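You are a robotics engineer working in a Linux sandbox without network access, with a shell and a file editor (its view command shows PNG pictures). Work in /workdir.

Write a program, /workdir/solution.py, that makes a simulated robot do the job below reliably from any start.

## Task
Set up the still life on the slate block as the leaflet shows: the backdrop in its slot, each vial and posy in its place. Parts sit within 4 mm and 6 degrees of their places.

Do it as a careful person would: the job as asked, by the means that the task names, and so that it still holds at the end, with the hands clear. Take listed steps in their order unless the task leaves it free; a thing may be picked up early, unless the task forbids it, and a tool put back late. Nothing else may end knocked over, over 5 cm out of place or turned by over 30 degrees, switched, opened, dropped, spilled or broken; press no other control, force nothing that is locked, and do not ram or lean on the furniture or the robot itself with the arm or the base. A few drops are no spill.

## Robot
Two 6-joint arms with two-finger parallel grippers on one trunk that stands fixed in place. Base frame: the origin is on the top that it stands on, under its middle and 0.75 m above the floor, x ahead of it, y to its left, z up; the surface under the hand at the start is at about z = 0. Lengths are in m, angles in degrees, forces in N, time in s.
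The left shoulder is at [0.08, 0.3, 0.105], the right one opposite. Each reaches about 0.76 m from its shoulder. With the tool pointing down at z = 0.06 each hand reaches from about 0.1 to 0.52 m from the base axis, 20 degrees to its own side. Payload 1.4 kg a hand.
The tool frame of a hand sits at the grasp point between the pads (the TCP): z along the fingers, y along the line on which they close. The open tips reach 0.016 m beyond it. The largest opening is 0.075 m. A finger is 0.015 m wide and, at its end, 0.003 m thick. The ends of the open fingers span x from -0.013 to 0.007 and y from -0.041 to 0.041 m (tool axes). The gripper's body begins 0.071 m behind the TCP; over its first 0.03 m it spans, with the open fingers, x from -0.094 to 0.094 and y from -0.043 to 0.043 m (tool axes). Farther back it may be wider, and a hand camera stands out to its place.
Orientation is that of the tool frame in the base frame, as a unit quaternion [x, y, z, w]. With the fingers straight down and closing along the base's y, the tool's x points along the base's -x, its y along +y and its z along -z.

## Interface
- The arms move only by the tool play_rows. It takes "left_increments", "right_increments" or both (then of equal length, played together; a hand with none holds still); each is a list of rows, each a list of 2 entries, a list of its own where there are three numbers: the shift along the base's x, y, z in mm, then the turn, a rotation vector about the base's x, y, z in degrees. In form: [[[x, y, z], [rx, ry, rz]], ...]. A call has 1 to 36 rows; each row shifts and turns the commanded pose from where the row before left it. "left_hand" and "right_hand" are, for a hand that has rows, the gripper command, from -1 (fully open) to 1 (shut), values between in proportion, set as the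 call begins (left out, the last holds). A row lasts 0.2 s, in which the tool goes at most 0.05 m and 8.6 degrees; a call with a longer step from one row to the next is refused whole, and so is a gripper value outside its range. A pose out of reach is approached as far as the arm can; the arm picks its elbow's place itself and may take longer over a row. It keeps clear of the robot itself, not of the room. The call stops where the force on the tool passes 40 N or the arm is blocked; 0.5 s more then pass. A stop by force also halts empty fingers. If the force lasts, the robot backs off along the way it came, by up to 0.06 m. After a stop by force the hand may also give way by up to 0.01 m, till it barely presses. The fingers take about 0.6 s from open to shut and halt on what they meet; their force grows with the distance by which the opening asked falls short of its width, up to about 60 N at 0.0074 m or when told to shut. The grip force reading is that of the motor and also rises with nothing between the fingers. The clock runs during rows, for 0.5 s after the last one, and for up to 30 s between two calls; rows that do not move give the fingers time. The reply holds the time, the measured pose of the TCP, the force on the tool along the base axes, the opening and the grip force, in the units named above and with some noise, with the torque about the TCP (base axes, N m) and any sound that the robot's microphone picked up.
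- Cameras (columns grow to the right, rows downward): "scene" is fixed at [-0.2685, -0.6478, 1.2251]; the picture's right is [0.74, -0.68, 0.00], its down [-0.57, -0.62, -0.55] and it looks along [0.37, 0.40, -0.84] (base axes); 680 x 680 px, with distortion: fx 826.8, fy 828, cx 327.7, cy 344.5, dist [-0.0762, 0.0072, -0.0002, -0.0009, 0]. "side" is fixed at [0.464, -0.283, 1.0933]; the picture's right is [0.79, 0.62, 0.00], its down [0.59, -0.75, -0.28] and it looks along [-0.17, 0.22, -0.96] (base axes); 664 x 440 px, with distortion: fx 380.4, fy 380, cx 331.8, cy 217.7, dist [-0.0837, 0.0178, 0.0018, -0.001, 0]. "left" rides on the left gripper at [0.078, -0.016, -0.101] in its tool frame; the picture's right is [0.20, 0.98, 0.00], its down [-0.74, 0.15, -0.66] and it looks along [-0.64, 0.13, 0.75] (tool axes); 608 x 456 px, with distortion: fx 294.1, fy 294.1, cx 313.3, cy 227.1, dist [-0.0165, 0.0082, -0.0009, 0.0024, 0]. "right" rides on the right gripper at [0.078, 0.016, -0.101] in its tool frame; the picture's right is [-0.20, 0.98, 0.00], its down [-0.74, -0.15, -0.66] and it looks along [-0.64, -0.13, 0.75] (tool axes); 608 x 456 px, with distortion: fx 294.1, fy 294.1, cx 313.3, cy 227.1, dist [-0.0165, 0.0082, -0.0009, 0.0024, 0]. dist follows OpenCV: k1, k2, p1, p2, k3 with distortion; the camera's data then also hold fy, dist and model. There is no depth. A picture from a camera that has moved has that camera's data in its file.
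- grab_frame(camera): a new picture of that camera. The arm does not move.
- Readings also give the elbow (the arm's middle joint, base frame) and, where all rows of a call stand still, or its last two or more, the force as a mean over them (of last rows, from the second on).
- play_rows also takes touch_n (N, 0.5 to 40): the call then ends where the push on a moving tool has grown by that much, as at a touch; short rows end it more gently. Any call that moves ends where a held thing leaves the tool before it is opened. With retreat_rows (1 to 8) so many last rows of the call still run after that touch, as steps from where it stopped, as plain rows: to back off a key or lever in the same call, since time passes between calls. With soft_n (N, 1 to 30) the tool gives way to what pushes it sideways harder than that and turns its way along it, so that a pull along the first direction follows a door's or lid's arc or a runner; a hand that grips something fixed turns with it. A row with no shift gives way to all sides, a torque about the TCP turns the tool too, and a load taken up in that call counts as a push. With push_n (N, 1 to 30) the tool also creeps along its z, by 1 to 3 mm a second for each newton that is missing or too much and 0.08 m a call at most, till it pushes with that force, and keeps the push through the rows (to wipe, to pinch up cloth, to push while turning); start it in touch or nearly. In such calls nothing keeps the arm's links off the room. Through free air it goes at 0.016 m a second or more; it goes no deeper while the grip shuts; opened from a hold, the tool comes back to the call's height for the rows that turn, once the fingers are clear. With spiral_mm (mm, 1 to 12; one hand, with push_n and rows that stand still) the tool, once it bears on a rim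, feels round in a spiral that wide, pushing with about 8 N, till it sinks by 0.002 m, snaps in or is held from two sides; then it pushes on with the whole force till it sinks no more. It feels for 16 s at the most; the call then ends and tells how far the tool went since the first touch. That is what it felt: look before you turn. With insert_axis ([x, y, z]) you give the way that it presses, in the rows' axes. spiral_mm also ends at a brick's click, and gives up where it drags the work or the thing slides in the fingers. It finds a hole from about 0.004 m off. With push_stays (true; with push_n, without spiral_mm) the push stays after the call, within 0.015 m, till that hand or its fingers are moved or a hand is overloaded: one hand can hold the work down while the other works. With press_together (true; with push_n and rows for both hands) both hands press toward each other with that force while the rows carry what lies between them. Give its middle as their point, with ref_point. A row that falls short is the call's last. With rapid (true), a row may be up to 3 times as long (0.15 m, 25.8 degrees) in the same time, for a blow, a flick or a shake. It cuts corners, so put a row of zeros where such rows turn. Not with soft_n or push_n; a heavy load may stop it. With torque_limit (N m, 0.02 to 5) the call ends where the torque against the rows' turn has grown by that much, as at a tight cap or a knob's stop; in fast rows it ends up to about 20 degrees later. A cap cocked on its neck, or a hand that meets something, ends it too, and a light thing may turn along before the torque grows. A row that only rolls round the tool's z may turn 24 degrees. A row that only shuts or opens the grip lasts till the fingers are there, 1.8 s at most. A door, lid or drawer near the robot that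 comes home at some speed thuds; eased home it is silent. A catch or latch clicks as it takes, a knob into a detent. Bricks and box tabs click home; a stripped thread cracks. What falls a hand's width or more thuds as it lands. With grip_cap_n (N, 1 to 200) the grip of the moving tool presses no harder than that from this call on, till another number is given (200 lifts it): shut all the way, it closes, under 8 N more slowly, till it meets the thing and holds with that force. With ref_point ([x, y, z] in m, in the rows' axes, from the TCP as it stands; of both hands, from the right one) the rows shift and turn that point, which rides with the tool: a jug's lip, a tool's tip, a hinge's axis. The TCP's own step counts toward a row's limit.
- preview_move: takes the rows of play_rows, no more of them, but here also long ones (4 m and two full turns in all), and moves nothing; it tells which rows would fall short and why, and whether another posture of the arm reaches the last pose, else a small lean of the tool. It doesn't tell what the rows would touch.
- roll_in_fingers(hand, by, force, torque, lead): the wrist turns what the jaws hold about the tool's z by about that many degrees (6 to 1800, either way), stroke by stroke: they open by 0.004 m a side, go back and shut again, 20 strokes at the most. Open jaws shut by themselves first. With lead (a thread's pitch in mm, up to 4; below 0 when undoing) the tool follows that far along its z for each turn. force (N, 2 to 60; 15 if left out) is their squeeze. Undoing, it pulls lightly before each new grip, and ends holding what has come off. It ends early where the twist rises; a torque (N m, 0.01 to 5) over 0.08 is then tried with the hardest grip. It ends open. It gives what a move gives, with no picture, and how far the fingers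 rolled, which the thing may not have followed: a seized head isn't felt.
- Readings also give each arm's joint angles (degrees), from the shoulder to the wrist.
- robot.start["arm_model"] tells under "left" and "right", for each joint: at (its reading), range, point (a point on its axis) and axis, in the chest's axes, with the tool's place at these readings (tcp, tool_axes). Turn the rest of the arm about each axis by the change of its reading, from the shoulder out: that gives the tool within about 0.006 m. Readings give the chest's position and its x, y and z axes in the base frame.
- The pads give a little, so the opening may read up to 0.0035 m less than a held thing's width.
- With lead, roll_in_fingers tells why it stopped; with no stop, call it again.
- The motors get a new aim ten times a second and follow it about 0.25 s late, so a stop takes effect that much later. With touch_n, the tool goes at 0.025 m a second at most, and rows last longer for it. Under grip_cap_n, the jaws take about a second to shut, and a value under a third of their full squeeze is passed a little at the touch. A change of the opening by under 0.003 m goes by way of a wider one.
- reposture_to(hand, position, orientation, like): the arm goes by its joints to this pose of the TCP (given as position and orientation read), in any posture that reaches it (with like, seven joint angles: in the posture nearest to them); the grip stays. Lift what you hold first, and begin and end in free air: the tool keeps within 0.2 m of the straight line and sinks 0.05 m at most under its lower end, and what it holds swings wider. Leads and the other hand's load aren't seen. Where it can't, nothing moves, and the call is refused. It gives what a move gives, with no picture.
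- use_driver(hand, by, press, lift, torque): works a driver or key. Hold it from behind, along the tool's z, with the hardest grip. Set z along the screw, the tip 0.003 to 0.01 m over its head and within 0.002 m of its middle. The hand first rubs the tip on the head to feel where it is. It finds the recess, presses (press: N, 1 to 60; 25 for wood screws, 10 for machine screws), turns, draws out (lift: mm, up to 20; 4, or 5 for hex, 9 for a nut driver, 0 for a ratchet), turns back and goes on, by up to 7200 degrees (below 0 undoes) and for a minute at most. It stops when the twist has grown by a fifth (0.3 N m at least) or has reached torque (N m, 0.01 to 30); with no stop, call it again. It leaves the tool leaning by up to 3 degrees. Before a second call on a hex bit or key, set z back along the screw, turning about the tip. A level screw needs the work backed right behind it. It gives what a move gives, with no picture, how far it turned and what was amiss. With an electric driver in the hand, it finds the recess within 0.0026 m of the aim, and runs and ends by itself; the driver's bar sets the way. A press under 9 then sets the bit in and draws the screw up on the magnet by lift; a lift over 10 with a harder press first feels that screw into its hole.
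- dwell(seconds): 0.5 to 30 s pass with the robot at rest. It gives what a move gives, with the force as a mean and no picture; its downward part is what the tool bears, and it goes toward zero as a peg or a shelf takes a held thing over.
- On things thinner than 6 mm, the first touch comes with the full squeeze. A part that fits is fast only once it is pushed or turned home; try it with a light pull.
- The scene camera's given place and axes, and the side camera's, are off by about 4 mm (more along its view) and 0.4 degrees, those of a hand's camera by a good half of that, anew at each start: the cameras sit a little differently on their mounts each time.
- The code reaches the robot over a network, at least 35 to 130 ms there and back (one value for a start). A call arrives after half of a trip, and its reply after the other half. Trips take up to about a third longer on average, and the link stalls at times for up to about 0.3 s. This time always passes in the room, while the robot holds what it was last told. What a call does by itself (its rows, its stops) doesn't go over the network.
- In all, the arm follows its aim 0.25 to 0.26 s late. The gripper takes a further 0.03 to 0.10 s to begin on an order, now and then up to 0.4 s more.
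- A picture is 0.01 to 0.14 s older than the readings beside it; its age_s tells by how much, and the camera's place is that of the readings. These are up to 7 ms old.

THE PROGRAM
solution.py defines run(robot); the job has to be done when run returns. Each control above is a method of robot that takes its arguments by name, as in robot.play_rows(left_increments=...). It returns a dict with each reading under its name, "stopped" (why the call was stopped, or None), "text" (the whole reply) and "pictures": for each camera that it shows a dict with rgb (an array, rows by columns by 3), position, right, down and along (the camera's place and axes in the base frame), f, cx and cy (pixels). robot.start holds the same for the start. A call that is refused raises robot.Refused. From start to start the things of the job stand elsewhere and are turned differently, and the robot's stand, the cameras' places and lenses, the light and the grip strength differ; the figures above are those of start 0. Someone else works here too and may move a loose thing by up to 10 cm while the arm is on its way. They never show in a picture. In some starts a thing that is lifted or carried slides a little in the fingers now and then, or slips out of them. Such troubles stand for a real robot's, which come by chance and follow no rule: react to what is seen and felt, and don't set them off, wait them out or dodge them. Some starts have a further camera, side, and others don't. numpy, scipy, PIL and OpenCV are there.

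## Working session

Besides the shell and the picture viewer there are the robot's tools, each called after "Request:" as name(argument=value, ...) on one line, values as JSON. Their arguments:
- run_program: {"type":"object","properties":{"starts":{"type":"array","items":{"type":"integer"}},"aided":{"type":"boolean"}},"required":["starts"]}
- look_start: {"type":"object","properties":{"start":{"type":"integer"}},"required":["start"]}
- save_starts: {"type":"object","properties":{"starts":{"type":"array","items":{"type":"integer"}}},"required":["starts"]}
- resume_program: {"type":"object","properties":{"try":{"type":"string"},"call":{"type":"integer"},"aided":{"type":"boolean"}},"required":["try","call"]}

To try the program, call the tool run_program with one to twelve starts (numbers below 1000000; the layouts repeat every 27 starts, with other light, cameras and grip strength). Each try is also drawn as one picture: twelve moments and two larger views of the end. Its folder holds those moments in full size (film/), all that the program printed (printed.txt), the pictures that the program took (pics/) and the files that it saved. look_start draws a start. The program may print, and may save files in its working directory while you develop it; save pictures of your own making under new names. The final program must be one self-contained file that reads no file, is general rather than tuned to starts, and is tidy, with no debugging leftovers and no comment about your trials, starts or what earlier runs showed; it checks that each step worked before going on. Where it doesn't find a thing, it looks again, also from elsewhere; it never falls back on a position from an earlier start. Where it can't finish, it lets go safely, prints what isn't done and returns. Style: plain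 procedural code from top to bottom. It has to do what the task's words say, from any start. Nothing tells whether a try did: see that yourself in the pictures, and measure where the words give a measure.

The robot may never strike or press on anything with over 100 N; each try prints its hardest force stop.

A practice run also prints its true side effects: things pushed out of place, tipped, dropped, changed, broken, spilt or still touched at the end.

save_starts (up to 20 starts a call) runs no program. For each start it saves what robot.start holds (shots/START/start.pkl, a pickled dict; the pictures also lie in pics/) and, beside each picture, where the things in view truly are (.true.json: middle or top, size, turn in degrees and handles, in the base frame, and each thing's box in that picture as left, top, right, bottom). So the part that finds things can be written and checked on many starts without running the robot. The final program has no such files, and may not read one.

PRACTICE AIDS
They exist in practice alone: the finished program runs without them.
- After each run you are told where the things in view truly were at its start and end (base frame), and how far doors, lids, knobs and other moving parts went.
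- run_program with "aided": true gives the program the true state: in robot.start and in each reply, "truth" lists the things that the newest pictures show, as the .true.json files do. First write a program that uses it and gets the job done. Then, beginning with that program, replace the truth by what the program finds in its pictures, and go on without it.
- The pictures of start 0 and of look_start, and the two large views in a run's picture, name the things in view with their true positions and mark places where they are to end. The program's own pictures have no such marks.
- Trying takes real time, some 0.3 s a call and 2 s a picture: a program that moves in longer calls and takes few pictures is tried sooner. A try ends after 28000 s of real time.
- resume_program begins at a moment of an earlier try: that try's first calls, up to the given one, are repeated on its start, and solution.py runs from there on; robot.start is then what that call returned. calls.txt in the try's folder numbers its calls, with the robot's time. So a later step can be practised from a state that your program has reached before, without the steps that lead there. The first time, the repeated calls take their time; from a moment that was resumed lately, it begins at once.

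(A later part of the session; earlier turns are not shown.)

```bash
cd /workdir && cat src/e_plan.py src/f_move.py
```

```text
from c_room import *
# ---------------------------------------------------------------- grips and ways

OPENING = {"board": 0.026, "vial": 0.042, "posy": 0.032}
LETTING_GO = {"board": 0.02, "vial": 0.034, "posy": 0.024}
THICKNESS = {"board": BOARD_THICK, "vial": 2 * VIAL_RADIUS, "posy": 2 * STEM_RADIUS}
ROOMY, TIGHT, HOVER = 0.014, 0.003, 0.01
NO_LOAD = np.zeros((0, 4))


def obstacles_for(job, hand, without=(), berth=0.0):
    return body_solids(hand, job["q"][OTHER[hand]], berth) + [
        solid for name, pose in job["world"].items() if name not in without for solid in solids(name, pose)]


def gap_to_part(name, grips, balls):
    centres = balls[:, :3] @ np.swapaxes(grips[..., :3, :3], -1, -2) + grips[..., None, :3, 3]
    return np.min([(np.linalg.norm(np.maximum(abs(centres - centre) - half, 0), axis=-1) - rounding - balls[:, 3]).min(-1)
                   for _, centre, half, rounding, _ in solids(name, np.eye(4))], 0)


def exits_of(name, grips):
    """For each grip, three shifts in the part's frame that free the open fingers, and which of them are of use."""
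    back = -grips[:, :3, 2]
    ways = np.stack([back, UP + 0 * back, unit(back * [1, 1, 0] + [1e-6, 0, 0])], 1)
    lengths = np.arange(0.02, 0.125, 0.01)
    moved = shifted(grips[:, None, None], ways[:, :, None] * lengths[:, None])
    free = gap_to_part(name, moved, FINGER_BALLS) > 0.014
    unhindered = np.minimum(gap_to_part(name, moved, PALM_BALLS),
                            gap_to_part(name, moved, FINGER_BALLS + [0, OPENING[kind_of(name)] / 2, 0, 0])) > 0
    usable = (free & np.logical_and.accumulate(unhindered, -1)).any(-1)
    return ways * lengths[free.argmax(-1)][..., None], usable


def grips_of(name):
    """The tool's poses in a part's frame that hold it, and how much less each is liked."""
    kind = kind_of(name)
    if kind == "board":
        options = [(x, z, lean, 0, 0.01 * abs(x)) for x in (-0.08, -0.06, -0.03, 0, 0.03, 0.06, 0.08)
                   for z in (0.06, 0.1, 0.14, 0.17, 0.19, 0.21) for lean in range(-110, 111, 10)]
    elif kind == "vial":
        top = VIAL_HEIGHT[name]
        options = [(0, z, lean, 0, 0.03 * z + 0.003 * (abs(lean) < 20)) for z in (top - 0.012, max(0.038, top - 0.034))
                   for lean in (-90, -75, -60, -45, -30, -15, 0, 15, 30, 45, 60)]
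    else:
        options = [(0, z, lean, back, 0.03 * (0.104 - z) + 0.3 * back) for z in (0.06, 0.08, 0.104) for back in (0, 0.007)
                   for lean in (-120, -95, -80, -68, -58, -50, -42, 45, 55, 64, 72, 82, 100, 125)]
    x, z, lean, back, dislike = np.array(options).T
    grips = frame(about(1, -np.radians(lean)) @ np.diag([-1.0, 1, -1]), np.c_[x, 0 * x, z])
    grips = grips @ frame(position=np.c_[0.003 * (kind == "vial") + 0 * x, 0 * x, -back])
    camera = [0.083, 0, -0.107, 0.018]
    fingers = FINGER_BALLS + [0, THICKNESS[kind] / 2, 0, 0]
    usable = (gap_to_part(name, grips, np.vstack([PALM_BALLS, camera])) > 0.003) & (gap_to_part(name, grips, fingers) > -0.007)
    return grips[usable], dislike[usable]


def ways_in(name, grips):
    """The ways by which a held part can enter its place: poses relative to the seated part, the deepest first."""
    if name not in POSIES:
        return [(frame(position=np.outer((0, BLOCK_TOP - BLOCK_FLOOR + HOVER), UP))[:, None], 0.0)]
    full = VIAL_HEIGHT[VIAL_OF[name]] - 0.003
    deep = np.clip(grips[:, 2, 3] - 0.026, 0.03, full)
    ways = []
    for depth, lean, dislike in ((deep, 0, 0), (0.034, 0, 0.002), (0.034, -10, 0.004), (0.034, 10, 0.004)):
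        depths = np.array([depth + 0 * deep, 0.014 + 0 * deep, -HOVER + 0 * deep])
        leans = np.radians([0.3 * lean, lean, lean])[:, None]
        ways.append((frame(about(1, leans), full * UP) @ frame(position=-depths[..., None] * UP), dislike))
    return ways


def rate(job, hand, name, pose, grips, placing=False, extra=()):
    """For each grip, the most room that the hand has at a part's pose and on its way to and from there."""
    obstacles = obstacles_for(job, hand, [name]) + list(extra)
    width = (LETTING_GO if placing else OPENING)[kind_of(name)]
    spins = pose @ frame(about(2, np.radians(np.arange(0, 360, 180 if name == "board" else 6))))
    spins = spins[abs(spins[:, 2, 1]) < 0.45]
    exits, usable = exits_of(name, grips)
    best = [{"score": -1.0}] * len(grips)
    for steps, dislike in ways_in(name, grips) if placing else [(np.eye(4)[None, None], 0.0)]:
        parts = np.broadcast_to(spins[None, :, None] @ steps[:, None], (len(steps), len(spins), len(grips), 4, 4))
        if not placing:
            parts = np.concatenate([parts, shifted(parts, 0.028 * UP)])
        q, room = joints_for(hand, parts @ grips)
        wanted = np.array([choice["score"] for choice in best]) < ROOMY - dislike
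        spin, grip = np.nonzero((room.min(0) > 0) & wanted)
        if not len(grip):
            continue
        score = room_score(hand, q[:, spin, grip], room[:, spin, grip], obstacles, width)
        spin, grip, score = spin[score > 0], grip[score > 0], score[score > 0]
        if not len(grip):
            continue
        away = parts[0, spin, grip][:, None] @ shifted(grips[grip, None], exits[grip] * np.reshape((0.5, 1), (2, 1, 1, 1)))
        scores = room_score(hand, *joints_for(hand, away), obstacles, width)
        scores = np.where(usable[grip], np.minimum(scores, score[:, None]), -1) - [0, 0.001, 0.001]
        scores -= dislike + 0.01 * abs(spins[spin, 2, 1:2]) + 0.001 * (q[0, spin, grip, 4:5] ** 2)
        for g in np.unique(grip):
            k = np.flatnonzero(grip == g)[scores[grip == g].max(1).argmax()]
            if scores[k].max() > best[g]["score"]:
                best[g] = {"score": scores[k].max(), "hand": hand, "grip": grips[g], "parts": parts[:, spin[k], g],
                           "away": away[1, k, scores[k].argmax()]}
    return best


def room_score(hand, q, room, obstacles, width):
    """The least of the gaps and of the joints' room (0.2 m a radian) along the first axis; little gain once roomy."""
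    gaps = np.zeros(room.shape)
    if (room > 0).any():
        gaps[room > 0] = clearance(hand, q[room > 0], obstacles, width, limit=0.03)
    least = np.minimum(gaps, 0.2 * room + TIGHT * (room > 0)).min(0)
    return np.minimum(least, 0.016 + 0.2 * least)


def scores_of(choices):
    return np.array([choice["score"] for choice in choices])


def resting_pose(name, x, y, yaw):
    if name in POSIES:
        return lying(flat_frame(x, y, yaw), POSY_RESTING, 0.105, POSY_SLOPE)
    return flat_frame(x, y, yaw)


def free_spots(job, name, count):
    """Poses on the table where a part can be put down to be taken anew, the roomiest first."""
    poses = np.array([resting_pose(name, *spot) for spot in RANDOM.uniform((0.08, -0.6, -np.pi), (0.52, 0.3, np.pi), (8 * count, 3))])
    centres = part_balls(name)[:, :3] @ np.swapaxes(poses[:, :3, :3], 1, 2) + poses[:, None, :3, 3]
    things = [rod(foot, foot + 0.1 * UP, 0.1) for foot in (FOOT["left"], FOOT["right"], 0 * UP)] + [
        solid for other, pose in job["world"].items() if other != name for solid in solids(other, pose)]
    gaps = np.min([np.linalg.norm(np.maximum(abs((centres - centre) @ rotation) - half, 0), axis=-1).min(1) - rounding
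                   for rotation, centre, half, rounding, _ in things], 0)
    gaps[~on_table(job["world"]["table"], centres, 0.07).all(1)] = 0
    order = np.argsort(-np.minimum(gaps, 0.06), kind="stable")
    return poses[order[gaps[order] > 0.03][:count]]


def plan_transfer(job, name):
    """How to take a part, and where to put it down first if that grip cannot bring it to its place."""
    grips, dislike = grips_of(name)
    for _, grip in job["held"].values():
        grips, dislike = np.concatenate([grip[None], grips]), np.r_[0, dislike]
    dislike = np.tile(dislike, 2)
    goal = place_of(name, job["world"]["block"])
    picks = [choice for hand in HANDS for choice in rate(job, hand, name, job["world"][name], grips)]
    taking = (scores_of(picks) - dislike * 0.5) * RANDOM.uniform(0.85 ** job["mishaps"], 1, len(picks))
    for hand in job["held"]:
        taking = np.where(np.arange(len(picks)) == HANDS.index(hand) * len(grips), ROOMY, -1.0)
    placing = np.concatenate([scores_of(rate(job, hand, name, goal, grips, True)) for hand in HANDS]) - dislike
    direct = np.minimum(taking, placing)
    score, pick, spot = direct.max(), picks[direct.argmax()], None
    hope = min(taking.max(), placing.max(), ROOMY)
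    if score < 0.7 * hope and name == "board":
        score, pick = hope, picks[taking.argmax()]
    elif score < 0.7 * hope:
        useful = (np.maximum(taking, placing) > max(score, 0.4 * hope)).reshape(2, -1)
        for pose in free_spots(job, name, 150):
            between = np.full(useful.shape, -1.0)
            for k, hand in enumerate(HANDS):
                if useful[k].any():
                    between[k, useful[k]] = scores_of(rate(job, hand, name, pose, grips[useful[k]]))
            first, second = np.minimum(taking, between.ravel()), np.minimum(placing, between.ravel())
            if min(first.max(), second.max()) > score + 0.001:
                score, pick, spot = min(first.max(), second.max()), picks[first.argmax()], pose
            if score > 0.85 * hope:
                break
    return score, pick, spot


def next_part(job, names):
    """Which of these parts to set first, so that the tightest of them has the most room."""
    block, room = job["world"]["block"], {}
    for name in names:
        grips = grips_of(name)[0]
        others = [other for other in names if other != name]
        room[name] = max(scores_of(rate(job, hand, name, job["world"][name], grips)).max() for hand in HANDS)
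        for count in range(len(others), -1, -1):
            for earlier in itertools.combinations(others, count):
                extra = [solid for other in earlier for solid in solids(other, place_of(other, block))]
                best = room.get((name, frozenset(others)), -1)
                for hand in HANDS[::-1]:
                    if best < ROOMY:
                        best = max(best, scores_of(rate(job, hand, name, place_of(name, block), grips, True, extra)).max())
                room[name, frozenset(earlier)] = best
    return max(itertools.permutations(names), key=lambda order: sorted(
        np.minimum([room[order[0]]] + [room[name, frozenset(order[:k])] for k, name in enumerate(order)], ROOMY)))[0]


def plan_handover(job, giver, name, grip):
    """A pose in the air where the other hand can take the board, if possible by a grip that suits its place."""
    taker = OTHER[giver]
    grips, dislike = grips_of(name)
    parked = dict(job, q=PARKED)
    placing = scores_of(rate(parked, taker, name, place_of(name, job["world"]["block"]), grips, True)) - dislike
    own = scores_of(rate(parked, giver, name, place_of(name, job["world"]["block"]), grips, True)) - dislike
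    if placing.max() < 0.6 * min(own.max(), ROOMY):
        placing = ROOMY - dislike
    grips, placing = np.concatenate([grips, flat_frame(0, 0, np.pi) @ grips]), np.tile(placing, 2)
    apart = np.linalg.norm(grips[:, :3, 3] - grip[:3, 3], axis=1) > 0.08
    useful = apart & (placing > 0.5 * min(placing[apart].max(), ROOMY))
    grips, placing = grips[useful], placing[useful]
    exits, usable = exits_of(name, grips)
    count, best = 60000, {"score": 0.0}
    which, way = RANDOM.integers(len(grips), size=count), RANDOM.integers(3, size=count)
    yaw, lean, tilt = RANDOM.uniform(-1, 1, (3, count)) * [[np.pi], [0.9], [0.5]]
    poses = frame(about(2, yaw) @ about(0, lean) @ about(1, tilt), RANDOM.uniform((0.15, -0.25, 0.18), (0.5, 0.25, 0.5), (count, 3)))
    poses = poses @ frame(position=-UP * BOARD_HEIGHT / 2)
    giver_exits, giver_usable = exits_of(name, grip[None])
    leave = giver_exits[0, giver_usable[0].argmax()]
    q_giver, room_giver = joints_for(giver, poses @ shifted(grip, np.outer((0, 1), leave))[:, None])
    q_taker, room_taker = joints_for(taker, poses @ np.stack([grips[which], shifted(grips[which], exits[which, way])]))
    promise = np.minimum(0.1 * np.minimum(room_giver, room_taker).min(0), placing[which]) * usable[which, way]
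    promise *= 1 - 0.15 * np.hypot(lean, tilt)
    for k in np.argsort(-promise * RANDOM.uniform(0.6, 1, count))[:400]:
        if promise[k] > best["score"]:
            there = dict(job, q={giver: q_giver[0, k], taker: q_taker[0, k]})
            gap = min(clearance(giver, q_giver[:, k], obstacles_for(there, giver, [name]), OPENING[name]).min(),
                      clearance(taker, q_taker[:, k], obstacles_for(there, taker, [name]), OPENING[name]).min(),
                      clearance(giver, q_giver[0, k], obstacles_for(parked, giver, [name]), 0, load_of(name, grip))[0])
            if min(0.6 * gap, promise[k]) > best["score"]:
                best = {"score": min(0.6 * gap, promise[k]), "hand": taker, "grip": grips[which[k]], "parts": poses[k][None],
                        "away": poses[k] @ shifted(grips[which[k]], exits[which[k], way[k]]), "leave": leave}
    return best


def load_of(name, grip):
    balls = part_balls(name)
    return np.c_[apply(inverse(grip), balls[:, :3]), balls[:, 3]]


def between(a, b, step):
    return np.linspace(a, b, int(np.linalg.norm((b - a) * JOINT_LEVER) / step) + 2)


def find_way(hand, start, goal, obstacles, width, load, margin):
    """Postures between which the arm moves clear of everything: two random trees, then short cuts."""
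    ends = np.array([start, goal])
    at_ends = clearance(hand, ends, obstacles, width, load)

    def reached(a, b):
        line = between(a, b, 0.008)
        needed = (at_ends - 0.002 + 0.12 * np.linalg.norm((line[:, None] - ends) * JOINT_LEVER, axis=2)).min(1)
        bad = np.flatnonzero(clearance(hand, line, obstacles, width, load) < np.minimum(needed, margin))
        return (b, True) if not len(bad) else (line[max(bad[0] - 2, 0)], False)

    trees = [[[start]], [[goal]]]
    for attempt in range(900):
        grown, other = trees[attempt % 2], trees[1 - attempt % 2]
        aim = grown[RANDOM.integers(len(grown))][-1] + RANDOM.normal(size=6) * RANDOM.choice((0.1, 0.3, 0.8)) * (attempt > 0)
        aim = np.clip(aim, JOINT_LOW + 0.06, JOINT_HIGH - 0.06) if attempt else start
        for tree in (grown, other):
            nearest = tree[np.linalg.norm((np.array([way[-1] for way in tree]) - aim) * JOINT_LEVER, axis=1).argmin()]
            aim, met = reached(nearest[-1], aim)
            tree.append(nearest + [aim])
        if met:
            break
    else:
        return None
    way = trees[0][-1] + trees[1][-1][-2::-1]
    for _ in range(2):
        points = [start] + [q for a, b in zip(way, way[1:]) for q in between(a, b, 0.1)[1:]]
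        way, k = [start], 0
        while k < len(points) - 1:
            k = next((j for j in range(len(points) - 1, k + 1, -1) if reached(points[k], points[j])[1]), k + 1)
            way.append(points[k])
    return way
from e_plan import *
# ---------------------------------------------------------------- moving

# Per joint: how far friction holds it back, how that and its sag grow with each N m of weight, and its N m a radian.
STICTION = np.radians([0.45, 0.43, 0.3, 0.6, 0.62, 0.63])
STICTION_UNDER_LOAD = np.radians([0, 0.095, 0.105, 0.25, 0.8, 0])
SAG = np.radians([0, 0.023, 0.027, 0.08, 0.55, 0])
MOST_DROOP = np.radians([0.4, 0.6, 0.6, 1.5, 1.5, 1.5])
STIFFNESS = np.array([80, 80, 80, 10, 10, 10.0])
SWAY = np.array([1, 1, -1, 1, 1, 1])
LINK_MASS = ((0, 0, 0, 0), (1.47, 0, 0, 0.13), (0.98, 0.12, 0, 0.054), (0.47, 0.06, 0, 0.054), (0.4, 0, 0, 0), (0.7, 0.075, 0, -0.005))
OUT_OF_REACH = "out of reach"
HELD_WIDTH = {"board": (0.0009, 0.005), "vial": (0.0155, 0.022), "posy": (0.002, 0.014)}


def check(condition, trouble):
    if not condition:
        raise RuntimeError(trouble)


def weight_torques(hand, q):
    rotations, points, _ = chain(hand, q)
    weights = [(mass, points[k] + rotations[k] @ centre) for k, (mass, *centre) in enumerate(LINK_MASS)]
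    moments = np.array([sum(mass * (centre - points[k]) for mass, centre in weights[k:]) for k in range(6)])
    return 9.81 * (np.cross(UP, moments) * [rotations[k][:, JOINT_AXIS[k]] for k in range(6)]).sum(1)


def joint_error(hand, q, trend, values):
    """How far the joints are from their readings: offset, play after the last motion, sag, and play under the weight."""
    torque = weight_torques(hand, q)
    return values[..., 0:6] + values[..., 6:12] * trend + values[..., 12:18] * torque + values[..., 18:24] * np.tanh(torque / 0.06)


def aim_for(job, hand, q, trend=0):
    """What to ask of the motors for a posture, and how far friction would hold each joint back from it."""
    torque = weight_torques(hand, q)
    return (q - joint_error(hand, q, trend, arm_values(job, hand)) - SAG * torque + job["droop"][hand],
            STICTION + STICTION_UNDER_LOAD * abs(torque))


def motor_angles(hand, pose):
    return joints_for(hand, STAND[hand] @ pose)[0]


def motor_pose(hand, angles):
    return inverse(STAND[hand]) @ tool_pose(hand, angles)


def arm_values(job, hand):
    return job["value"][job["index"][hand]]


def tool_of(job, hand):
    return tool_pose(hand, job["q"][hand])


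def take_readings(job, reply):
    job["reply"] = reply
    for hand in HANDS:
        job["read"][hand] = frame(Rotation.from_quat(reply[hand + "_orientation"]).as_matrix(), reply[hand + "_position"])
        angles = motor_angles(hand, job["read"][hand])
        job["q"][hand] = angles + joint_error(hand, angles, job["trend"][hand], arm_values(job, hand))
        job["width"][hand] = reply[hand + "_width"]


def send(job, hand, aims, **options):
    """Plays the rows that lead the commanded pose through these poses; tells why they were stopped, if so."""
    rows, before = [], job["aim"][hand]
    for aim in aims:
        shift, spin = 1000 * (aim - before)[:3, 3], np.degrees(turn_vector(aim[:3, :3] @ before[:3, :3].T))
        count = int(max(np.linalg.norm(shift) / 48, np.linalg.norm(spin) / 8.4)) + 1
        shift, spin = (shift / count).round(1), (spin / count).round(2)
        rows += [[shift, spin]] * count
        before = frame(turn(np.radians(count * spin)) @ before[:3, :3], before[:3, 3] + 0.001 * count * shift)
    job["aim"][hand] = before
    for chunk in np.array_split(np.array(rows), -(-len(rows) // 36)):
        take_readings(job, job["robot"].play_rows(**{hand + "_increments": chunk.tolist()}, **options))
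        if job["reply"]["stopped"] or OUT_OF_REACH in job["reply"]["text"]:
            job["aim"][hand] = job["read"][hand]
            return job["reply"]["stopped"] or OUT_OF_REACH
    return None


def follow(job, hand, postures, **options):
    """Goes through postures, one a row, aiming ahead by what the joints' friction holds back."""
    aims, before, trend = [], job["q"][hand], job["trend"][hand]
    for q in postures:
        trend, before = np.clip(trend + (q - before) / 0.004, -1, 1), q
        angles, stiction = aim_for(job, hand, q, trend)
        aims.append(angles + 0.9 * stiction * trend)
    job["trend"][hand] = trend
    return send(job, hand, motor_pose(hand, aims + [aims[-1], angles]), **options)


def paced(hand, way, step):
    """Postures along a way, about a step of the tool apart, easing in and out."""
    line = np.vstack([between(a, b, 0.003) for a, b in zip(way, way[1:])])
    moves = six_of(inverse(tool_pose(hand, line[:-1])) @ tool_pose(hand, line[1:]))
    length = np.r_[0, np.cumsum(np.max([np.linalg.norm(moves[:, :3], axis=1), 0.33 * np.linalg.norm(moves[:, 3:], axis=1),
                                        0.25 * abs(np.diff(line, axis=0)).max(1)], 0) + 1e-9)]
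    count = int(length[-1] / step) + 3
    steps = np.minimum(np.minimum(np.arange(count) + 1.0, count - 0.4 - np.arange(count)), 2.5)
    return np.array([np.interp(np.cumsum(steps) / steps.sum() * length[-1], length, angles) for angles in line.T]).T


def clear_way(job, hand, goal, berth):
    """Postures, one a row, that bring the arm with its load to a goal, as far from everything as can be found."""
    name, grip = job["held"].get(hand, (None, None))
    ends, bulk = np.array([job["q"][hand], goal]), (job["width"][hand], load_of(name, grip) if name else NO_LOAD)
    spare = clearance(hand, ends, body_solids(hand, job["q"][OTHER[hand]], berth), *bulk).min() - 0.025
    for berth, margin in ((np.clip(berth + spare, 0, berth), 0.028), (0, 0.022), (0, 0.012), (0, 0.012)):
        way = find_way(hand, *ends, obstacles_for(job, hand, [name], berth), *bulk, margin)
        if way is not None:
            break
    check(way is not None, f"the {hand} arm has no clear way")
    return paced(hand, way, 0.03 if name else 0.04)


def travel(job, hand, goal):
    """Brings the arm to a posture; where the robot won't go so near itself, it goes back and farther round."""
    start = job["q"][hand]
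    job["droop"][hand] *= abs(goal - start).max() < 0.5
    for berth in (0.035, 0.08):
        stopped = follow(job, hand, clear_way(job, hand, goal, berth))
        carry_along(job, hand)
        if not stopped or abs(job["q"][hand] - goal).max() < 0.06:
            return
        check(stopped == OUT_OF_REACH, f"the {hand} arm was stopped: {stopped}")
        follow(job, hand, clear_way(job, hand, start, 0))
        carry_along(job, hand)
    check(False, f"the {hand} arm can't get past the robot's body")


def blend(a, b, count):
    share = np.arange(1, count + 1)[:, None] / count
    return frame(turn(share * turn_vector(b[:3, :3] @ a[:3, :3].T)) @ a[:3, :3], a[:3, 3] + share * (b - a)[:3, 3])


def glide(job, hand, pose, step=0.008, **options):
    """Moves the tool straight to a pose."""
    now = tool_of(job, hand)
    move = six_of(inverse(now) @ pose)
    count = int(max(np.linalg.norm(move[:3]), 0.2 * np.linalg.norm(move[3:])) / step) + 1
    stopped = follow(job, hand, joints_for(hand, blend(now, pose, count))[0], **options)
    carry_along(job, hand)
    return stopped


def settle(job, hand, pose, tolerance=0.0015, sway=1.4, point=(0, 0, 0)):
    """Frees the joints from their friction by a fading sway about the pose, until a point of the tool rests there."""
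    q = joints_for(hand, pose)[0]
    job["trend"][hand] = np.zeros(6)
    for gain in (0.6, 0.5, 0.4, 0.3):
        angles, stiction = aim_for(job, hand, q)
        sizes = np.arange(sway, 0.3, -0.15)
        sizes = np.r_[np.repeat(sizes * (-1) ** np.arange(len(sizes))[::-1], 2), 0]
        send(job, hand, motor_pose(hand, angles + np.outer(sizes, SWAY * stiction)))
        carry_along(job, hand)
        job["droop"][hand] = np.clip(job["droop"][hand] + gain * (q - job["q"][hand]), -MOST_DROOP, MOST_DROOP)
        tool, sway = tool_of(job, hand), min(sway, 1.2)
        miss = np.r_[(apply(tool, point) - apply(pose, point)) * [1, 1, 0.5], 0.08 * six_of(inverse(pose) @ tool)[3:]]
        if np.linalg.norm(miss) < tolerance or force_on(job, hand) > 7:
            break


def bear(job, hand, poses, points, forces, sway=0.9):
    """Leads the tool through poses, swaying against the joints' friction, while it presses with forces at points."""
    q = joints_for(hand, poses)[0]
    rotations, origins, _ = chain(hand, q)
    torques = np.stack([(np.cross(rotation[:, :, axis], points - origin) * forces).sum(1)
                        for rotation, origin, axis in zip(rotations, origins, JOINT_AXIS)], 1)
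    sizes = sway * np.resize([1, 1, -1, -1], len(q)) * np.minimum(np.arange(len(q))[::-1] / 3, 1)
    job["trend"][hand] = np.zeros(6)
    angles, stiction = aim_for(job, hand, q[-1])
    send(job, hand, motor_pose(hand, angles + q - q[-1] + torques / STIFFNESS + np.outer(sizes, SWAY * stiction)))
    carry_along(job, hand)


def force_on(job, hand):
    return np.linalg.norm(job["reply"][hand + "_contact_force"])


def holding(job, hand):
    least, most = HELD_WIDTH[kind_of(job["held"][hand][0])]
    return least < job["width"][hand] < most


def carry_along(job, hand):
    if hand in job["held"]:
        name, grip = job["held"][hand]
        job["world"][name] = tool_of(job, hand) @ inverse(grip)
        job["spots"].pop(name, None)
        check(holding(job, hand), f"the {hand} hand has no hold of the {title_of(name)}")


def set_fingers(job, hand, width, rows=2, **options):
    send(job, hand, [job["aim"][hand]] * rows, **{hand + "_hand": float(np.clip(1 - width / 0.0375, -1, 1))}, **options)
    return job["width"][hand]


def park(job, hand):
    if abs(job["q"][hand] - PARKED[hand]).max() > 0.1:
        travel(job, hand, PARKED[hand])


def lift_clear(job, hand, table):
    """Raises a hand straight up and off a near wall, leaning it only as far as the wrist needs, and draws it in."""
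    way, start = [job["q"][hand]], tool_of(job, hand)
    if clearance(hand, way[0], solids("table", table)[:1], job["width"][hand])[0] < 0.03:
        start = shifted(start, -0.02 * table[:3, 1])
    leans = turn(np.outer(np.arange(0, 1.2, 0.02), about(2, way[0][0]) @ [0, -1, 0])) @ start[:3, :3]
    for z in np.arange(start[2, 3] + 0.01, 0.32, 0.02):
        q, room = joints_for(hand, frame(leans, np.r_[start[:2, 3], z]))
        if room.max() > 0.02:
            way.append(q[np.argmax(room > 0.02)])
    check(not follow(job, hand, paced(hand, way + [np.r_[way[-1][0], LOOKOUT[1:]]], 0.03)), f"the {hand} arm can't rise")
```

```bash
cd /workdir && cat src/g_map.py src/h_hand.py
```

```text
from d_see import *
from f_move import *
# ---------------------------------------------------------------- one estimate of arms, cameras and things

# What is unknown of an arm: its joints' offsets, play and sag, its camera's mount and its foot.
ARM_DOUBT = 0.001 * np.array([9, 9, 9, 35, 35, 35, 2, 1, 1, 1, 1, 1.3, 0.01, 1.3, 1, 12, 10, 4, 0.01, 3, 1, 2, 2, 2,
                              2.2, 2.2, 2.2, 3.5, 3.5, 3.5, 6, 4, 4, 8, 12, 7])
MOUNT_PART, STAND_PART = slice(24, 30), slice(30, 36)
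FIXED_CAMERA_DOUBT = np.array([0.004, 0.004, 0.007, 0.007, 0.007, 0.007])
HAND_VIEW_DOUBT = np.array([0.0004] * 3 + [0.0015] * 3)
RESTING_DOUBT = {"block": (0.01, 0.01, 1e-5, 1e-5, 1e-5, 0.06), "board": (0.01, 0.01, 0.0005, 0.02, 0.002, 0.08),
                 "vial": (0.01, 0.01, 0.0003, 0.002, 0.002, 1e-5), "lying": (0.001, 0.01, 0.01, 0.06, 0.015, 1e-5)}
SEATED_DOUBT = (0.003, 0.003, 0.004, 0.03, 0.03, 0.005)


def new_unknowns(job, doubt):
    doubt, first = np.array(doubt, float), len(job["value"])
    job["value"], job["doubt"] = np.r_[job["value"], 0 * doubt], np.r_[job["doubt"], doubt]
    job["spread"] = block_diag(job["spread"], np.diag(doubt ** 2))
    return first + np.arange(len(doubt))


def expect(job, name, pose, doubt=None, hinge=None):
    """From now on the thing is taken to rest near this pose, within the doubt (shift and turn about the hinge)."""
    job["world"][name] = pose
    job["spots"][name] = {"pose": pose, "hinge": frame(position=middle_of(name)) if hinge is None else hinge,
                          "index": new_unknowns(job, doubt or RESTING_DOUBT[kind_of(name) if pose[2, 2] > 0.5 else "lying"])}


def spot_pose(job, spot):
    return spot["pose"] @ spot["hinge"] @ nudge(job["value"][spot["index"]]) @ inverse(spot["hinge"])


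def camera_pose(view, values):
    name = view["name"]
    if name not in HANDS:
        return view["read"] @ nudge(values)
    foot = frame(position=FOOT[name])
    tool = motor_pose(name, view["angles"] + joint_error(name, view["angles"], view["trend"], values))
    return foot @ nudge(values[..., STAND_PART]) @ inverse(foot) @ tool @ view["mount"] @ nudge(values[..., MOUNT_PART] + values[..., len(ARM_DOUBT):])


def take_view(job, name, picture=None):
    view = make_view(name, picture or job["robot"].grab_frame(camera=name)["pictures"][name])
    view["index"] = job["index"][name]
    view["gripped"] = {part: job["width"][hand] for hand, (part, _) in job["held"].items()}
    if name in HANDS:
        view["index"] = np.r_[view["index"], new_unknowns(job, HAND_VIEW_DOUBT)]
        view["angles"], view["trend"] = motor_angles(name, view["read"] @ inverse(MOUNT[name])), job["trend"][name]
        view["mount"] = MOUNT[name]
    values = job["value"][view["index"]]
    view["pose"] = camera_pose(view, values)
    view["slopes"] = six_of(inverse(view["pose"]) @ camera_pose(view, values + 1e-6 * np.eye(len(values)))).T / 1e-6
    mask_robot(view, job["q"], job["width"], MOUNT[name] @ nudge(values[MOUNT_PART]) if name in HANDS else None)
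    for old in job["views"][:-40]:
        del old["rgb"], old["free"]
    job["views"] = job["views"][-40:] + [view]
    return view


def slopes_of(view, spot, seen):
    """How a thing's pose before a camera changes with the unknowns, and which these are."""
    return np.hstack([adjoint(spot["hinge"]), -adjoint(inverse(seen)) @ view["slopes"]]), np.r_[spot["index"], view["index"]]


def blockers_for(job, names):
    return [solid for other, pose in job["world"].items() if other not in (*names, "table", "unseen") for solid in solids(other, pose)]


def sight(job, view, name):
    """Looks for a thing where it is expected: 1 if it is there (and noted), -1 if not, 0 if the view can't tell."""
    spot, pose, blockers = job["spots"][name], job["world"][name], blockers_for(job, [name])
    slopes, index = slopes_of(view, spot, inverse(view["pose"]) @ pose)
    spread = slopes @ job["spread"][np.ix_(index, index)] @ slopes.T + np.diag([0.0005] * 3 + [0.003] * 3) ** 2
    local = apply(inverse(view["pose"]) @ pose, middle_of(name))
    if local[2] < 0.3 * np.linalg.norm(local) or match([view], name, pose[None], 0.004)[1][0] < 0.1:
        return 0
    starts = [pose]
    if np.sqrt(np.trace(spread[:3, :3])) * view["f"][0] / local[2] > 2:
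        starts.append(search([view], name, pose[None], 2 * np.linalg.cholesky(spread), gap=0.008)[0])
    found = max((fit(view, name, pose, 4 * spread, blockers, start) for start in starts), key=lambda f: f["hits"] * f["share"])
    job.setdefault("log", []).append((name, view, found))  # DEV
    if found["visible"] < (50 if name in ("block", "board") else 15):
        return 0
    if found["share"] < 0.55:
        return -1 if found["share"] < 0.4 else 0
    seen = inverse(view["pose"]) @ found["pose"]
    depth = np.r_[local @ seen[:3, :3] * {"vial": 0.03, "posy": 0.15}.get(kind_of(name), 0.003), 0, 0, 0]
    nod = adjoint(frame(position=middle_of(name)))[:, 3:] @ np.cross(unit(local) @ seen[:3, :3], UP) * 0.1 * (name in COLUMN)
    flaws = adjoint(frame(position=middle_of(name))) * ([0.1] * 3 + [8 if name in COLUMN else 1] * 3) * local[2] / view["f"][0]
    noise = np.outer(depth, depth) + np.outer(nod, nod) + flaws @ flaws.T
    weight = found["information"] @ np.linalg.inv(np.eye(6) + noise @ found["information"])
    job["sightings"].append({"view": view, "spot": spot, "seen": seen, "weight": weight, "rest": found["rest"],
                             "hits": found["hits"], "trust": 1.0})
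    job["sightings"][-1]["name"] = name  # DEV
    return 1


def adjust(job):
    """Solves for all unknowns so that they best explain all sightings; those that don't agree lose their trust."""
    value = job["value"]
    for round_ in range(4):
        matrix, pull = np.diag(job["doubt"] ** -2), value / job["doubt"] ** 2
        for note in job["sightings"]:
            view, spot = note["view"], note["spot"]
            if "slopes" not in note:
                note["slopes"], note["index"] = slopes_of(view, spot, note["seen"])
            miss = six_of(inverse(view["pose"] @ note["seen"]) @ spot_pose(job, spot)) + note["rest"]
            if round_:
                note["trust"] = 1 / (1 + miss @ note["weight"] @ miss / 16)
            weighted = note["trust"] * note["slopes"].T @ note["weight"]
            matrix[np.ix_(note["index"], note["index"])] += weighted @ note["slopes"]
            pull[note["index"]] += weighted @ miss
        value -= np.linalg.solve(matrix, pull)
        for view in {id(view): view for view in job["views"] + [note["view"] for note in job["sightings"]]}.values():
            view["pose"] = camera_pose(view, value[view["index"]])
    job["spread"] = np.linalg.inv(matrix)
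    job["world"].update({name: spot_pose(job, spot) for name, spot in job["spots"].items()})
    for hand in HANDS:
        foot = frame(position=FOOT[hand])
        STAND[hand] = foot @ nudge(arm_values(job, hand)[STAND_PART]) @ inverse(foot)
        JOINT_OFFSET[hand] = arm_values(job, hand)[:6]
    take_readings(job, job["reply"])


def look(job, camera):
    """Takes a picture and tells for each thing whether it is where it is expected."""
    view = take_view(job, camera)
    verdicts = {name: sight(job, view, name) for name in job["spots"]}
    adjust(job)
    for note in job["sightings"]:
        for name in verdicts:
            if note["view"] is view and note["spot"] is job["spots"][name] and note["trust"] < 0.12:
                verdicts[name] = -1
    return verdicts


def find(job, name, views, more=()):
    """Searches the views for a thing anywhere on the table or in further poses; the one whose outline fits best counts."""
    best, most = None, 0
    for pose, doubt in [(find_anywhere(views, name, job["world"]["table"])[0], None), *more]:
        trial = dict(job, world=dict(job["world"]), spots=dict(job["spots"]), sightings=[])
        expect(trial, name, pose, doubt)
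        if name == "block":
            trial["world"].update({part: place_of(part, pose) for part in job["done"]})
        if name == "board" and doubt is None:
            trial["world"]["holder"] = holder_of(pose)
        verdicts = [sight(trial, view, name) for view in views]
        hits = sum(note["hits"] for note in trial["sightings"])
        if verdicts.count(1) >= max(2, verdicts.count(-1) + 1) and hits > most:
            best, most = trial, hits
    if best:
        job.update(best, sightings=job["sightings"] + best["sightings"])
        adjust(job)
    return best is not None


def viewpoints(job, hand, names, points, near, far):
    """Postures from which a hand's camera sees these points of things: the postures, the eyes and the share in sight."""
    count, middle = 12000, np.mean(points, 0)
    along = unit(RANDOM.normal(size=(count, 3)))
    along[:, 2] = -abs(along[:, 2])
    right = unit(np.cross(RANDOM.normal(size=(count, 3)), along))
    axes = np.stack([right, np.cross(along, right), along], -1)
    cameras = frame(axes @ about(1, RANDOM.uniform(-0.4, 0.4, count)) @ about(0, RANDOM.uniform(-0.45, -0.25, count)),
                    middle - along * RANDOM.uniform(near, far, (count, 1)))
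    q, room = joints_for(hand, cameras @ inverse(MOUNT[hand]))
    q, cameras = q[room > 0.06][:1500], cameras[room > 0.06][:1500]
    if len(q):
        clear = clearance(hand, q, obstacles_for(job, hand, berth=0.035), job["width"][hand]) > 0.03
        q, cameras = q[clear], cameras[clear]
    eyes = cameras[:, :3, 3]
    x, y, z = np.moveaxis((points - eyes[:, None]) @ cameras[:, :3, :3], -1, 0)
    in_picture = (abs(x) < 0.93 * z) & (y > -0.7 * z) & (y < np.maximum(-0.2 * z, abs(x) - 0.45 * z))
    unhidden = in_sight(eyes[:, None], points, blockers_for(job, names) + body_solids(hand, job["q"][OTHER[hand]]))
    return q, eyes, (in_picture & unhidden).mean(1)


def outline_points(job, name):
    points = np.vstack([stroke_[0] for stroke_ in rough_outline(name)])
    return apply(job["world"][name], points[points[:, 2] < (0.125 if name in POSIES else 1)])


def survey(job):
    """Finds the table and all things from high up, looking again from elsewhere for those not seen at first."""
    for camera in job["fixed"]:
        take_view(job, camera, job["robot"].start["pictures"][camera])
    table = find_table(job["views"])[0]
    for hand in HANDS:
        lift_clear(job, hand, table)
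    for hand, inward in zip(HANDS, (-1, 1)):
        set_fingers(job, hand, 0.03, 1)
        for angle in (1.2, 0.6, 0.0):
            travel(job, hand, LOOKOUT + inward * np.array([angle, 0, 0, 0, 0, 1.7]))
            for camera in [hand] + job["fixed"] * (angle > 1):
                take_view(job, camera)
    job["world"]["unseen"] = np.eye(4)
    for _ in range(6):
        if find_all(job):
            del job["world"]["unseen"]
            return
        look_around(job)
    check(False, "not found: " + ", ".join(name for name in THINGS if name not in job["world"]))


def find_all(job):
    views, fixed = job["views"], [view for view in job["views"] if view["name"] not in HANDS]
    job["world"]["table"] = find_table(views)[0]
    if "block" not in job["spots"] and not (find(job, "block", fixed) and anchor(job, views) or find(job, "block", views)):
        return False
    job["world"]["table"] = find_table(views)[0]
    for name in ("leaflet", "rest"):
        job["world"][name] = find_anywhere(views, name, job["world"]["table"])[0]
    return all([name in job["spots"] or find(job, name, views) for name in THINGS])


def anchor(job, views):
    for view in views:
        if view["name"] in HANDS and sight(job, view, "block") > 0:
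            adjust(job)
    return True


def look_around(job, near=None):
    """More pictures of the table, or of the part of it near a point, with both hands and the fixed cameras."""
    for hand in 2 * [hand for hand in HANDS if hand not in job["held"]]:
        point = FOOT[hand] + RANDOM.uniform((0.1, -0.3, 0), (0.5, 0.3, 0)) if near is None else (near + RANDOM.normal(0, 0.05, 3)) * [1, 1, 0]
        q, eyes, share = viewpoints(job, hand, THINGS, point[None] + 0.04 * UP, 0.3, 0.6)
        if len(q):
            travel(job, hand, q[np.argmax(share + unit(eyes - point)[:, 2])])
            look(job, hand)
    for camera in job["fixed"]:
        look(job, camera)


def calibrate(job):
    """Views the block and the board from very different postures, which shows how each arm is off."""
    for hand in HANDS:
        used = [job["q"][hand]]
        for name in ("block", "board", "block", "block", "orange", "block", "teal", "block", "block"):
            for near, far in ((0.2, 0.33), (0.3, 0.5)):
                q, _, share = viewpoints(job, hand, [name], outline_points(job, name), near + 0.06 * (name == "board"), far)
                q = q[share > 0.65]
                if len(q) > 15:
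                    apart = np.linalg.norm((q[:, None] - np.array(used)) * [1, 1, 1, 1, 1, 0.6], axis=2)
                    used.append(q[np.argmax(apart.min(1) - 0.25 * apart[:, -1])])
                    travel(job, hand, used[-1])
                    look(job, hand)
                    break
        park(job, hand)
    job["sightings"] = []
    for view in job["views"]:
        for name in THINGS:
            sight(job, view, name)
    adjust(job)
    for name in ("table", "leaflet", "rest"):
        job["world"][name] = search(job["views"], name, job["world"][name][None], np.diag([0.02, 0.02, 0, 0, 0, 0.05]))[0]
    job["world"]["holder"] = holder_of(job["world"]["board"])


def begin(robot):
    job = {"robot": robot, "fixed": [name for name in robot.start["pictures"] if name not in HANDS],
           "value": np.zeros(0), "doubt": np.zeros(0), "spread": np.zeros((0, 0)), "index": {},
           "views": [], "sightings": [], "spots": {}, "world": {}, "held": {}, "exit": {}, "done": set(), "mishaps": 0,
           "read": {}, "q": {}, "width": {}, "trend": {hand: np.zeros(6) for hand in HANDS},
           "droop": {hand: np.zeros(6) for hand in HANDS}}
    for hand in HANDS:
        STAND[hand], JOINT_OFFSET[hand] = np.eye(4), np.zeros(6)
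        job["index"][hand] = new_unknowns(job, ARM_DOUBT)
    for camera in job["fixed"]:
        job["index"][camera] = new_unknowns(job, FIXED_CAMERA_DOUBT)
    take_readings(job, robot.start)
    job["aim"] = dict(job["read"])
    return job
from g_map import *
# ---------------------------------------------------------------- taking, passing and setting down

HELD_DOUBT = (0.008, 0.001, 0.008, 0.012, 0.1, 0.012)
SQUEEZE = {"board": 200, "vial": 200, "posy": 12}

# A part enters its opening edge first. Each stage gives its rows; that edge's offset from its end place (x, y, z in mm);
# the part's lean toward that edge (x, y in degrees); and the push on it (x, y, z in N).
LEADING_EDGE = {"board": (BOARD_HALF, BOARD_THICK / 2), "vial": (VIAL_RADIUS,) * 2, "posy": (STEM_RADIUS,) * 2}
STAGES = {"board": [(0, -5, -1.1, 6, 3.5, 7, 0, 0, 0), (6, -5, -1.1, -2, 3.5, 7, 0, 0, -0.6), (10, -5, 1, -4, 3.5, 7, 0, 1, -1),
                    (8, 1, 0, -6, 3.5, 0, 1, 0, 0), (10, 1, 0, -12, 0, 0, 1, 0, 0), (2, 0, 0, -12, 0, 0, 0, 0, 0)],
          "vial": [(0, -2.5, -2.5, 5, 10, 10, 0, 0, 0), (6, -2.5, -2.5, -3, 10, 10, 0, 0, -0.7), (12, 1, 1, -5, 10, 10, 1.8, 1.8, -0.5),
                   (12, 1, 1, -10, 0, 0, 0.8, 0.8, -0.5), (4, 0, 0, -12, 0, 0, 0, 0, 0)],
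          "posy": [(0, -0.5, -0.5, 6, 3, 3, 0, 0, 0), (6, -0.5, -0.5, -3, 3, 3, 0, 0, 0), (8, 2, 2, -5, 3, 3, 0.5, 0.5, 0),
                   (8, 0, 0, -10, 0, 0, 0, 0, 0), (6, -1, -1, -12, 0, 0, 0, 0, 0)]}


def squared(grip):
    """The grip as the shut fingers make it: the part midway between them and square to them."""
    grip = flat_frame(0, 0, np.pi / 2 - yaw_of(grip[:3, 1])) @ grip
    return frame(about(1, -np.arctan2(grip[0, 2], -grip[2, 2])) @ np.diag([-1.0, 1, -1]), grip[:3, 3] * [1, 0, 1])


def holding(job, hand, name):
    return abs(job["width"][hand] + 0.0015 - THICKNESS[kind_of(name)]) < 0.0035


def reach_and_grip(job, name, choice):
    hand, planned = choice["hand"], job["world"][name]
    set_fingers(job, hand, OPENING[kind_of(name)], 1)
    travel(job, hand, joints_for(hand, choice["away"])[0])
    verdict = look(job, hand)[name]
    for camera in job["fixed"]:
        verdict = verdict or look(job, camera)[name]
    check(verdict >= 0, f"{name} is no longer where it was")
    change = job["world"][name] @ inverse(planned)
    target = change @ choice["parts"][0] @ choice["grip"]
    log(name, "verdict", verdict, "change", mm(target, choice["parts"][0] @ choice["grip"]), "away miss", mm(tool_of(job, hand), change @ choice["away"]))  # DEV
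    if np.linalg.norm((tool_of(job, hand) - change @ choice["away"])[:3, 3]) > 0.004:
        settle(job, hand, change @ choice["away"], 0.003)
    check(not glide(job, hand, target), f"the {hand} hand met something on its way to {name}")
    log("  glide miss", mm(tool_of(job, hand), target))  # DEV
    settle(job, hand, target, 0.002, 1.2)
    log("  settle miss", mm(tool_of(job, hand), target))  # DEV
    set_fingers(job, hand, THICKNESS[kind_of(name)] + 0.005, 1)
    set_fingers(job, hand, 0.0, 4, grip_cap_n=SQUEEZE[kind_of(name)])
    log("  width", job["width"][hand], job["reply"][hand + "_grasp_force"], "miss", mm(tool_of(job, hand), target))  # DEV
    job["held"][hand] = name, squared(inverse(job["world"][name]) @ tool_of(job, hand))
    check(holding(job, hand, name), f"the {hand} hand didn't get hold of {name}")


def let_go(job, hand, away):
    name, grip = job["held"].pop(hand)
    set_fingers(job, hand, THICKNESS[kind_of(name)] + 0.003, 2)
    set_fingers(job, hand, LETTING_GO[kind_of(name)], 2)
    check(not glide(job, hand, away), f"the {hand} hand met something on leaving {name}")


def watch(job, hand, name, pose, posture):
    """Brings the other hand to where it sees a part that this hand is going to hold at a pose, best from the side."""
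    watcher = OTHER[hand]
    then = dict(job, q={**job["q"], hand: posture}, world={**job["world"], name: pose})
    points = outline_points(then, name)
    points = points[points[:, 2] < pose[2, 3] + 0.13]
    points = np.vstack([points, outline_points(then, VIAL_OF.get(name, "block"))[::3]])
    q, eyes, share = viewpoints(then, watcher, [name, VIAL_OF.get(name, "block")], points, 0.16, 0.45)
    if len(q):
        offsets = eyes - points.mean(0)
        merit = (3 * share + abs(unit(offsets) @ tool_pose(hand, posture)[:3, 1]) - 3 * np.linalg.norm(offsets, axis=1)
                 - 0.3 * np.linalg.norm((q - job["q"][watcher]) * JOINT_LEVER, axis=1)
                 - 9 * (clearance(watcher, q, obstacles_for(job, watcher), job["width"][watcher]) < 0.03))
        travel(job, watcher, q[merit.argmax()])


def measure_grip(job, hand, cameras):
    name, grip = job["held"][hand]
    expect(job, name, tool_of(job, hand) @ inverse(grip), HELD_DOUBT, grip)
    verdicts = [look(job, camera, (name, "block")) for camera in cameras]
    job["held"][hand] = name, inverse(job["world"][name]) @ tool_of(job, hand)
    log("  measured", verdicts, "in tool", job["value"][job["spots"][name]["index"]] * MM, "sd", np.sqrt(np.diag(job["spread"]))[job["spots"][name]["index"]] * MM)  # DEV


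def hand_over(job, giver):
    name, grip = job["held"][giver]
    plan = plan_handover(job, giver, name, squared(grip))
    check(plan["score"] > TIGHT, f"{name} can't be passed to the other hand")
    travel(job, giver, joints_for(giver, plan["parts"][0] @ grip)[0])
    planned = job["world"][name] @ inverse(plan["parts"][0])
    expect(job, name, job["world"][name], HELD_DOUBT, grip)
    reach_and_grip(job, name, dict(plan, parts=planned @ plan["parts"], away=planned @ plan["away"]))
    let_go(job, giver, job["world"][name] @ shifted(grip, plan["leave"]))
    travel(job, giver, PARKED[giver])


def set_in(job, hand, choice):
    name, grip = job["held"][hand]
    block = job["world"]["block"]
    above = choice["parts"][-1]
    posture = joints_for(hand, above @ grip)[0]
    watch(job, hand, name, above, posture)
    travel(job, hand, posture)
    settle(job, hand, above @ grip, 0.004)
    expect(job, "block", block, (0.002, 0.002, 1e-5, 1e-5, 1e-5, 0.01))
    measure_grip(job, hand, [OTHER[hand], hand] + job["fixed"][:1])
    change = job["world"]["block"] @ inverse(block)
    job["todo"] = hand, name, change @ choice["parts"], inverse(choice["parts"][0] @ choice["grip"]) @ choice["away"]  # DEV
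    save(job, name)  # DEV
    insert(job, *job["todo"])


def entries(job, hand, mouth):
    """The roomiest ways to offer the held part to its opening: row by row its poses, leading edge and push."""
    name, grip = job["held"][hand]
    obstacles, stages, found = obstacles_for(job, hand, [name]), np.array(STAGES[kind_of(name)]), []
    rows = np.array([np.interp(np.arange(stages[:, 0].sum() + 1), stages[:, 0].cumsum(), column) for column in stages.T[1:]]).T
    headings = about(2, np.radians(np.arange(45, 405, 45)))[:, :2, 0]
    for heading in np.sign(headings[::2]) if name == "board" else headings:
        edge, way = np.r_[heading * LEADING_EDGE[kind_of(name)], 0], np.r_[heading, 1]
        for share in (1, 0.7, 0.4):
            leans = turn(np.cross(UP, np.radians(rows[:, 3:6]) * np.r_[share * heading, 0]))
            edges = mouth @ frame(leans, edge + 0.001 * rows[:, :3] * way)
            poses = edges @ frame(position=-edge)
            score = room_score(hand, *joints_for(hand, poses[::3] @ grip), obstacles, job["width"][hand])
            found.append((min(score, 0.01) * (0.5 + share) + 0.01 * score, poses, edges[:, :3, 3], rows[:, 5:] * way @ mouth[:3, :3].T))
    found.sort(key=lambda entry: -entry[0])
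    return [entry[1:] for entry in found if entry[0] >= found[0][0] - 0.0025]


def depth_of(job, name, pose):
    return -apply(inverse(pose), job["world"][name][:3, 3])[2]


def insert(job, hand, name, parts, leave):
    grip = job["held"][hand][1]
    mouth = parts[-1] @ frame(position=-HOVER * UP)
    ways = entries(job, hand, mouth)
    for attempt in range(6):
        poses, edges, pushes = ways[attempt and RANDOM.integers(len(ways))]
        glide(job, hand, poses[0] @ grip)
        settle(job, hand, poses[0] @ grip, 0.0016, 1.2, apply(inverse(poses[0] @ grip), edges[0]))
        log("  hover", (six_of(inverse(poses[0]) @ job["world"][name]) * MM).round(1), "heading", (apply(inverse(mouth), edges[-1]) * 1000).round(1))  # DEV
        bear(job, hand, poses[1:] @ grip, edges[1:], pushes[1:])
        log("  offer", len(ways), (six_of(inverse(mouth) @ job["world"][name]) * MM).round(1))  # DEV
        if depth_of(job, name, mouth) > 0.006:
            steps = [poses[-1], *parts[-2::-1]]
            line = np.concatenate([blend(a, b, int(np.linalg.norm((a - b)[:3, 3]) / 0.003) + 2) for a, b in zip(steps, steps[1:])] + [parts[[0] * 5]])
            bear(job, hand, line @ grip, line[:, :3, 3], -UP * (name not in POSIES))
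            log("  deep", (six_of(inverse(parts[0]) @ job["world"][name]) * MM).round(1))  # DEV
            if depth_of(job, name, parts[0]) > -0.006:
                break
        glide(job, hand, parts[-1] @ grip, 0.004)
    else:
        log("  FAILED")  # DEV
    look(job, OTHER[hand])
    let_go(job, hand, tool_of(job, hand) @ leave)
    job["world"][name] = place_of(name, job["world"]["block"])
    for camera in [OTHER[hand], hand] + job["fixed"]:
        look(job, camera)
    job["done"].add(name)


def put_down(job, hand, pose):
    name, grip = job["held"][hand]
    choice = rate(job, hand, name, pose, grip[None])[0]
    check(choice["score"] > 0, f"{name} can't be put down there")
    travel(job, hand, joints_for(hand, choice["parts"][1] @ grip)[0])
    settle(job, hand, shifted(choice["parts"][0], 0.012 * UP) @ grip, 0.003)
    glide(job, hand, shifted(choice["parts"][0], -0.001 * UP) @ grip, 0.003)
    log("  down", mm(job["world"][name], choice["parts"][0]))
    let_go(job, hand, choice["away"])
    expect(job, name, pose)
    log("  seen", look(job, hand)[name], job["value"][job["spots"][name]["index"]] * MM)


def bring(job, name):
    score, choice, spot = plan_transfer(dict(job, q=PARKED), name)
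    check(score > 0, f"no grip brings {name} to its place")
    hand = choice["hand"]
    log("PLAN", name, round(score, 3), hand, gs(choice["grip"]), None if spot is None else spot[:3, 3])  # DEV
    park(job, OTHER[hand])
    reach_and_grip(job, name, choice)
    check(not glide(job, hand, shifted(tool_of(job, hand), 0.03 * UP), 0.005), f"{name} didn't come free")
    if spot is not None:
        return put_down(job, hand, spot)
    for _ in range(3):
        choice = rate(dict(job, q=PARKED), hand, name, place_of(name, job["world"]["block"]), job["held"][hand][1][None], True)[0]
        if choice["score"] > 0.4 * score or name != "board":
            break
        hand_over(job, hand)
        hand = OTHER[hand]
    check(choice["score"] > 0, f"{name} can't be set in with this grip")
    set_in(job, hand, choice)
```

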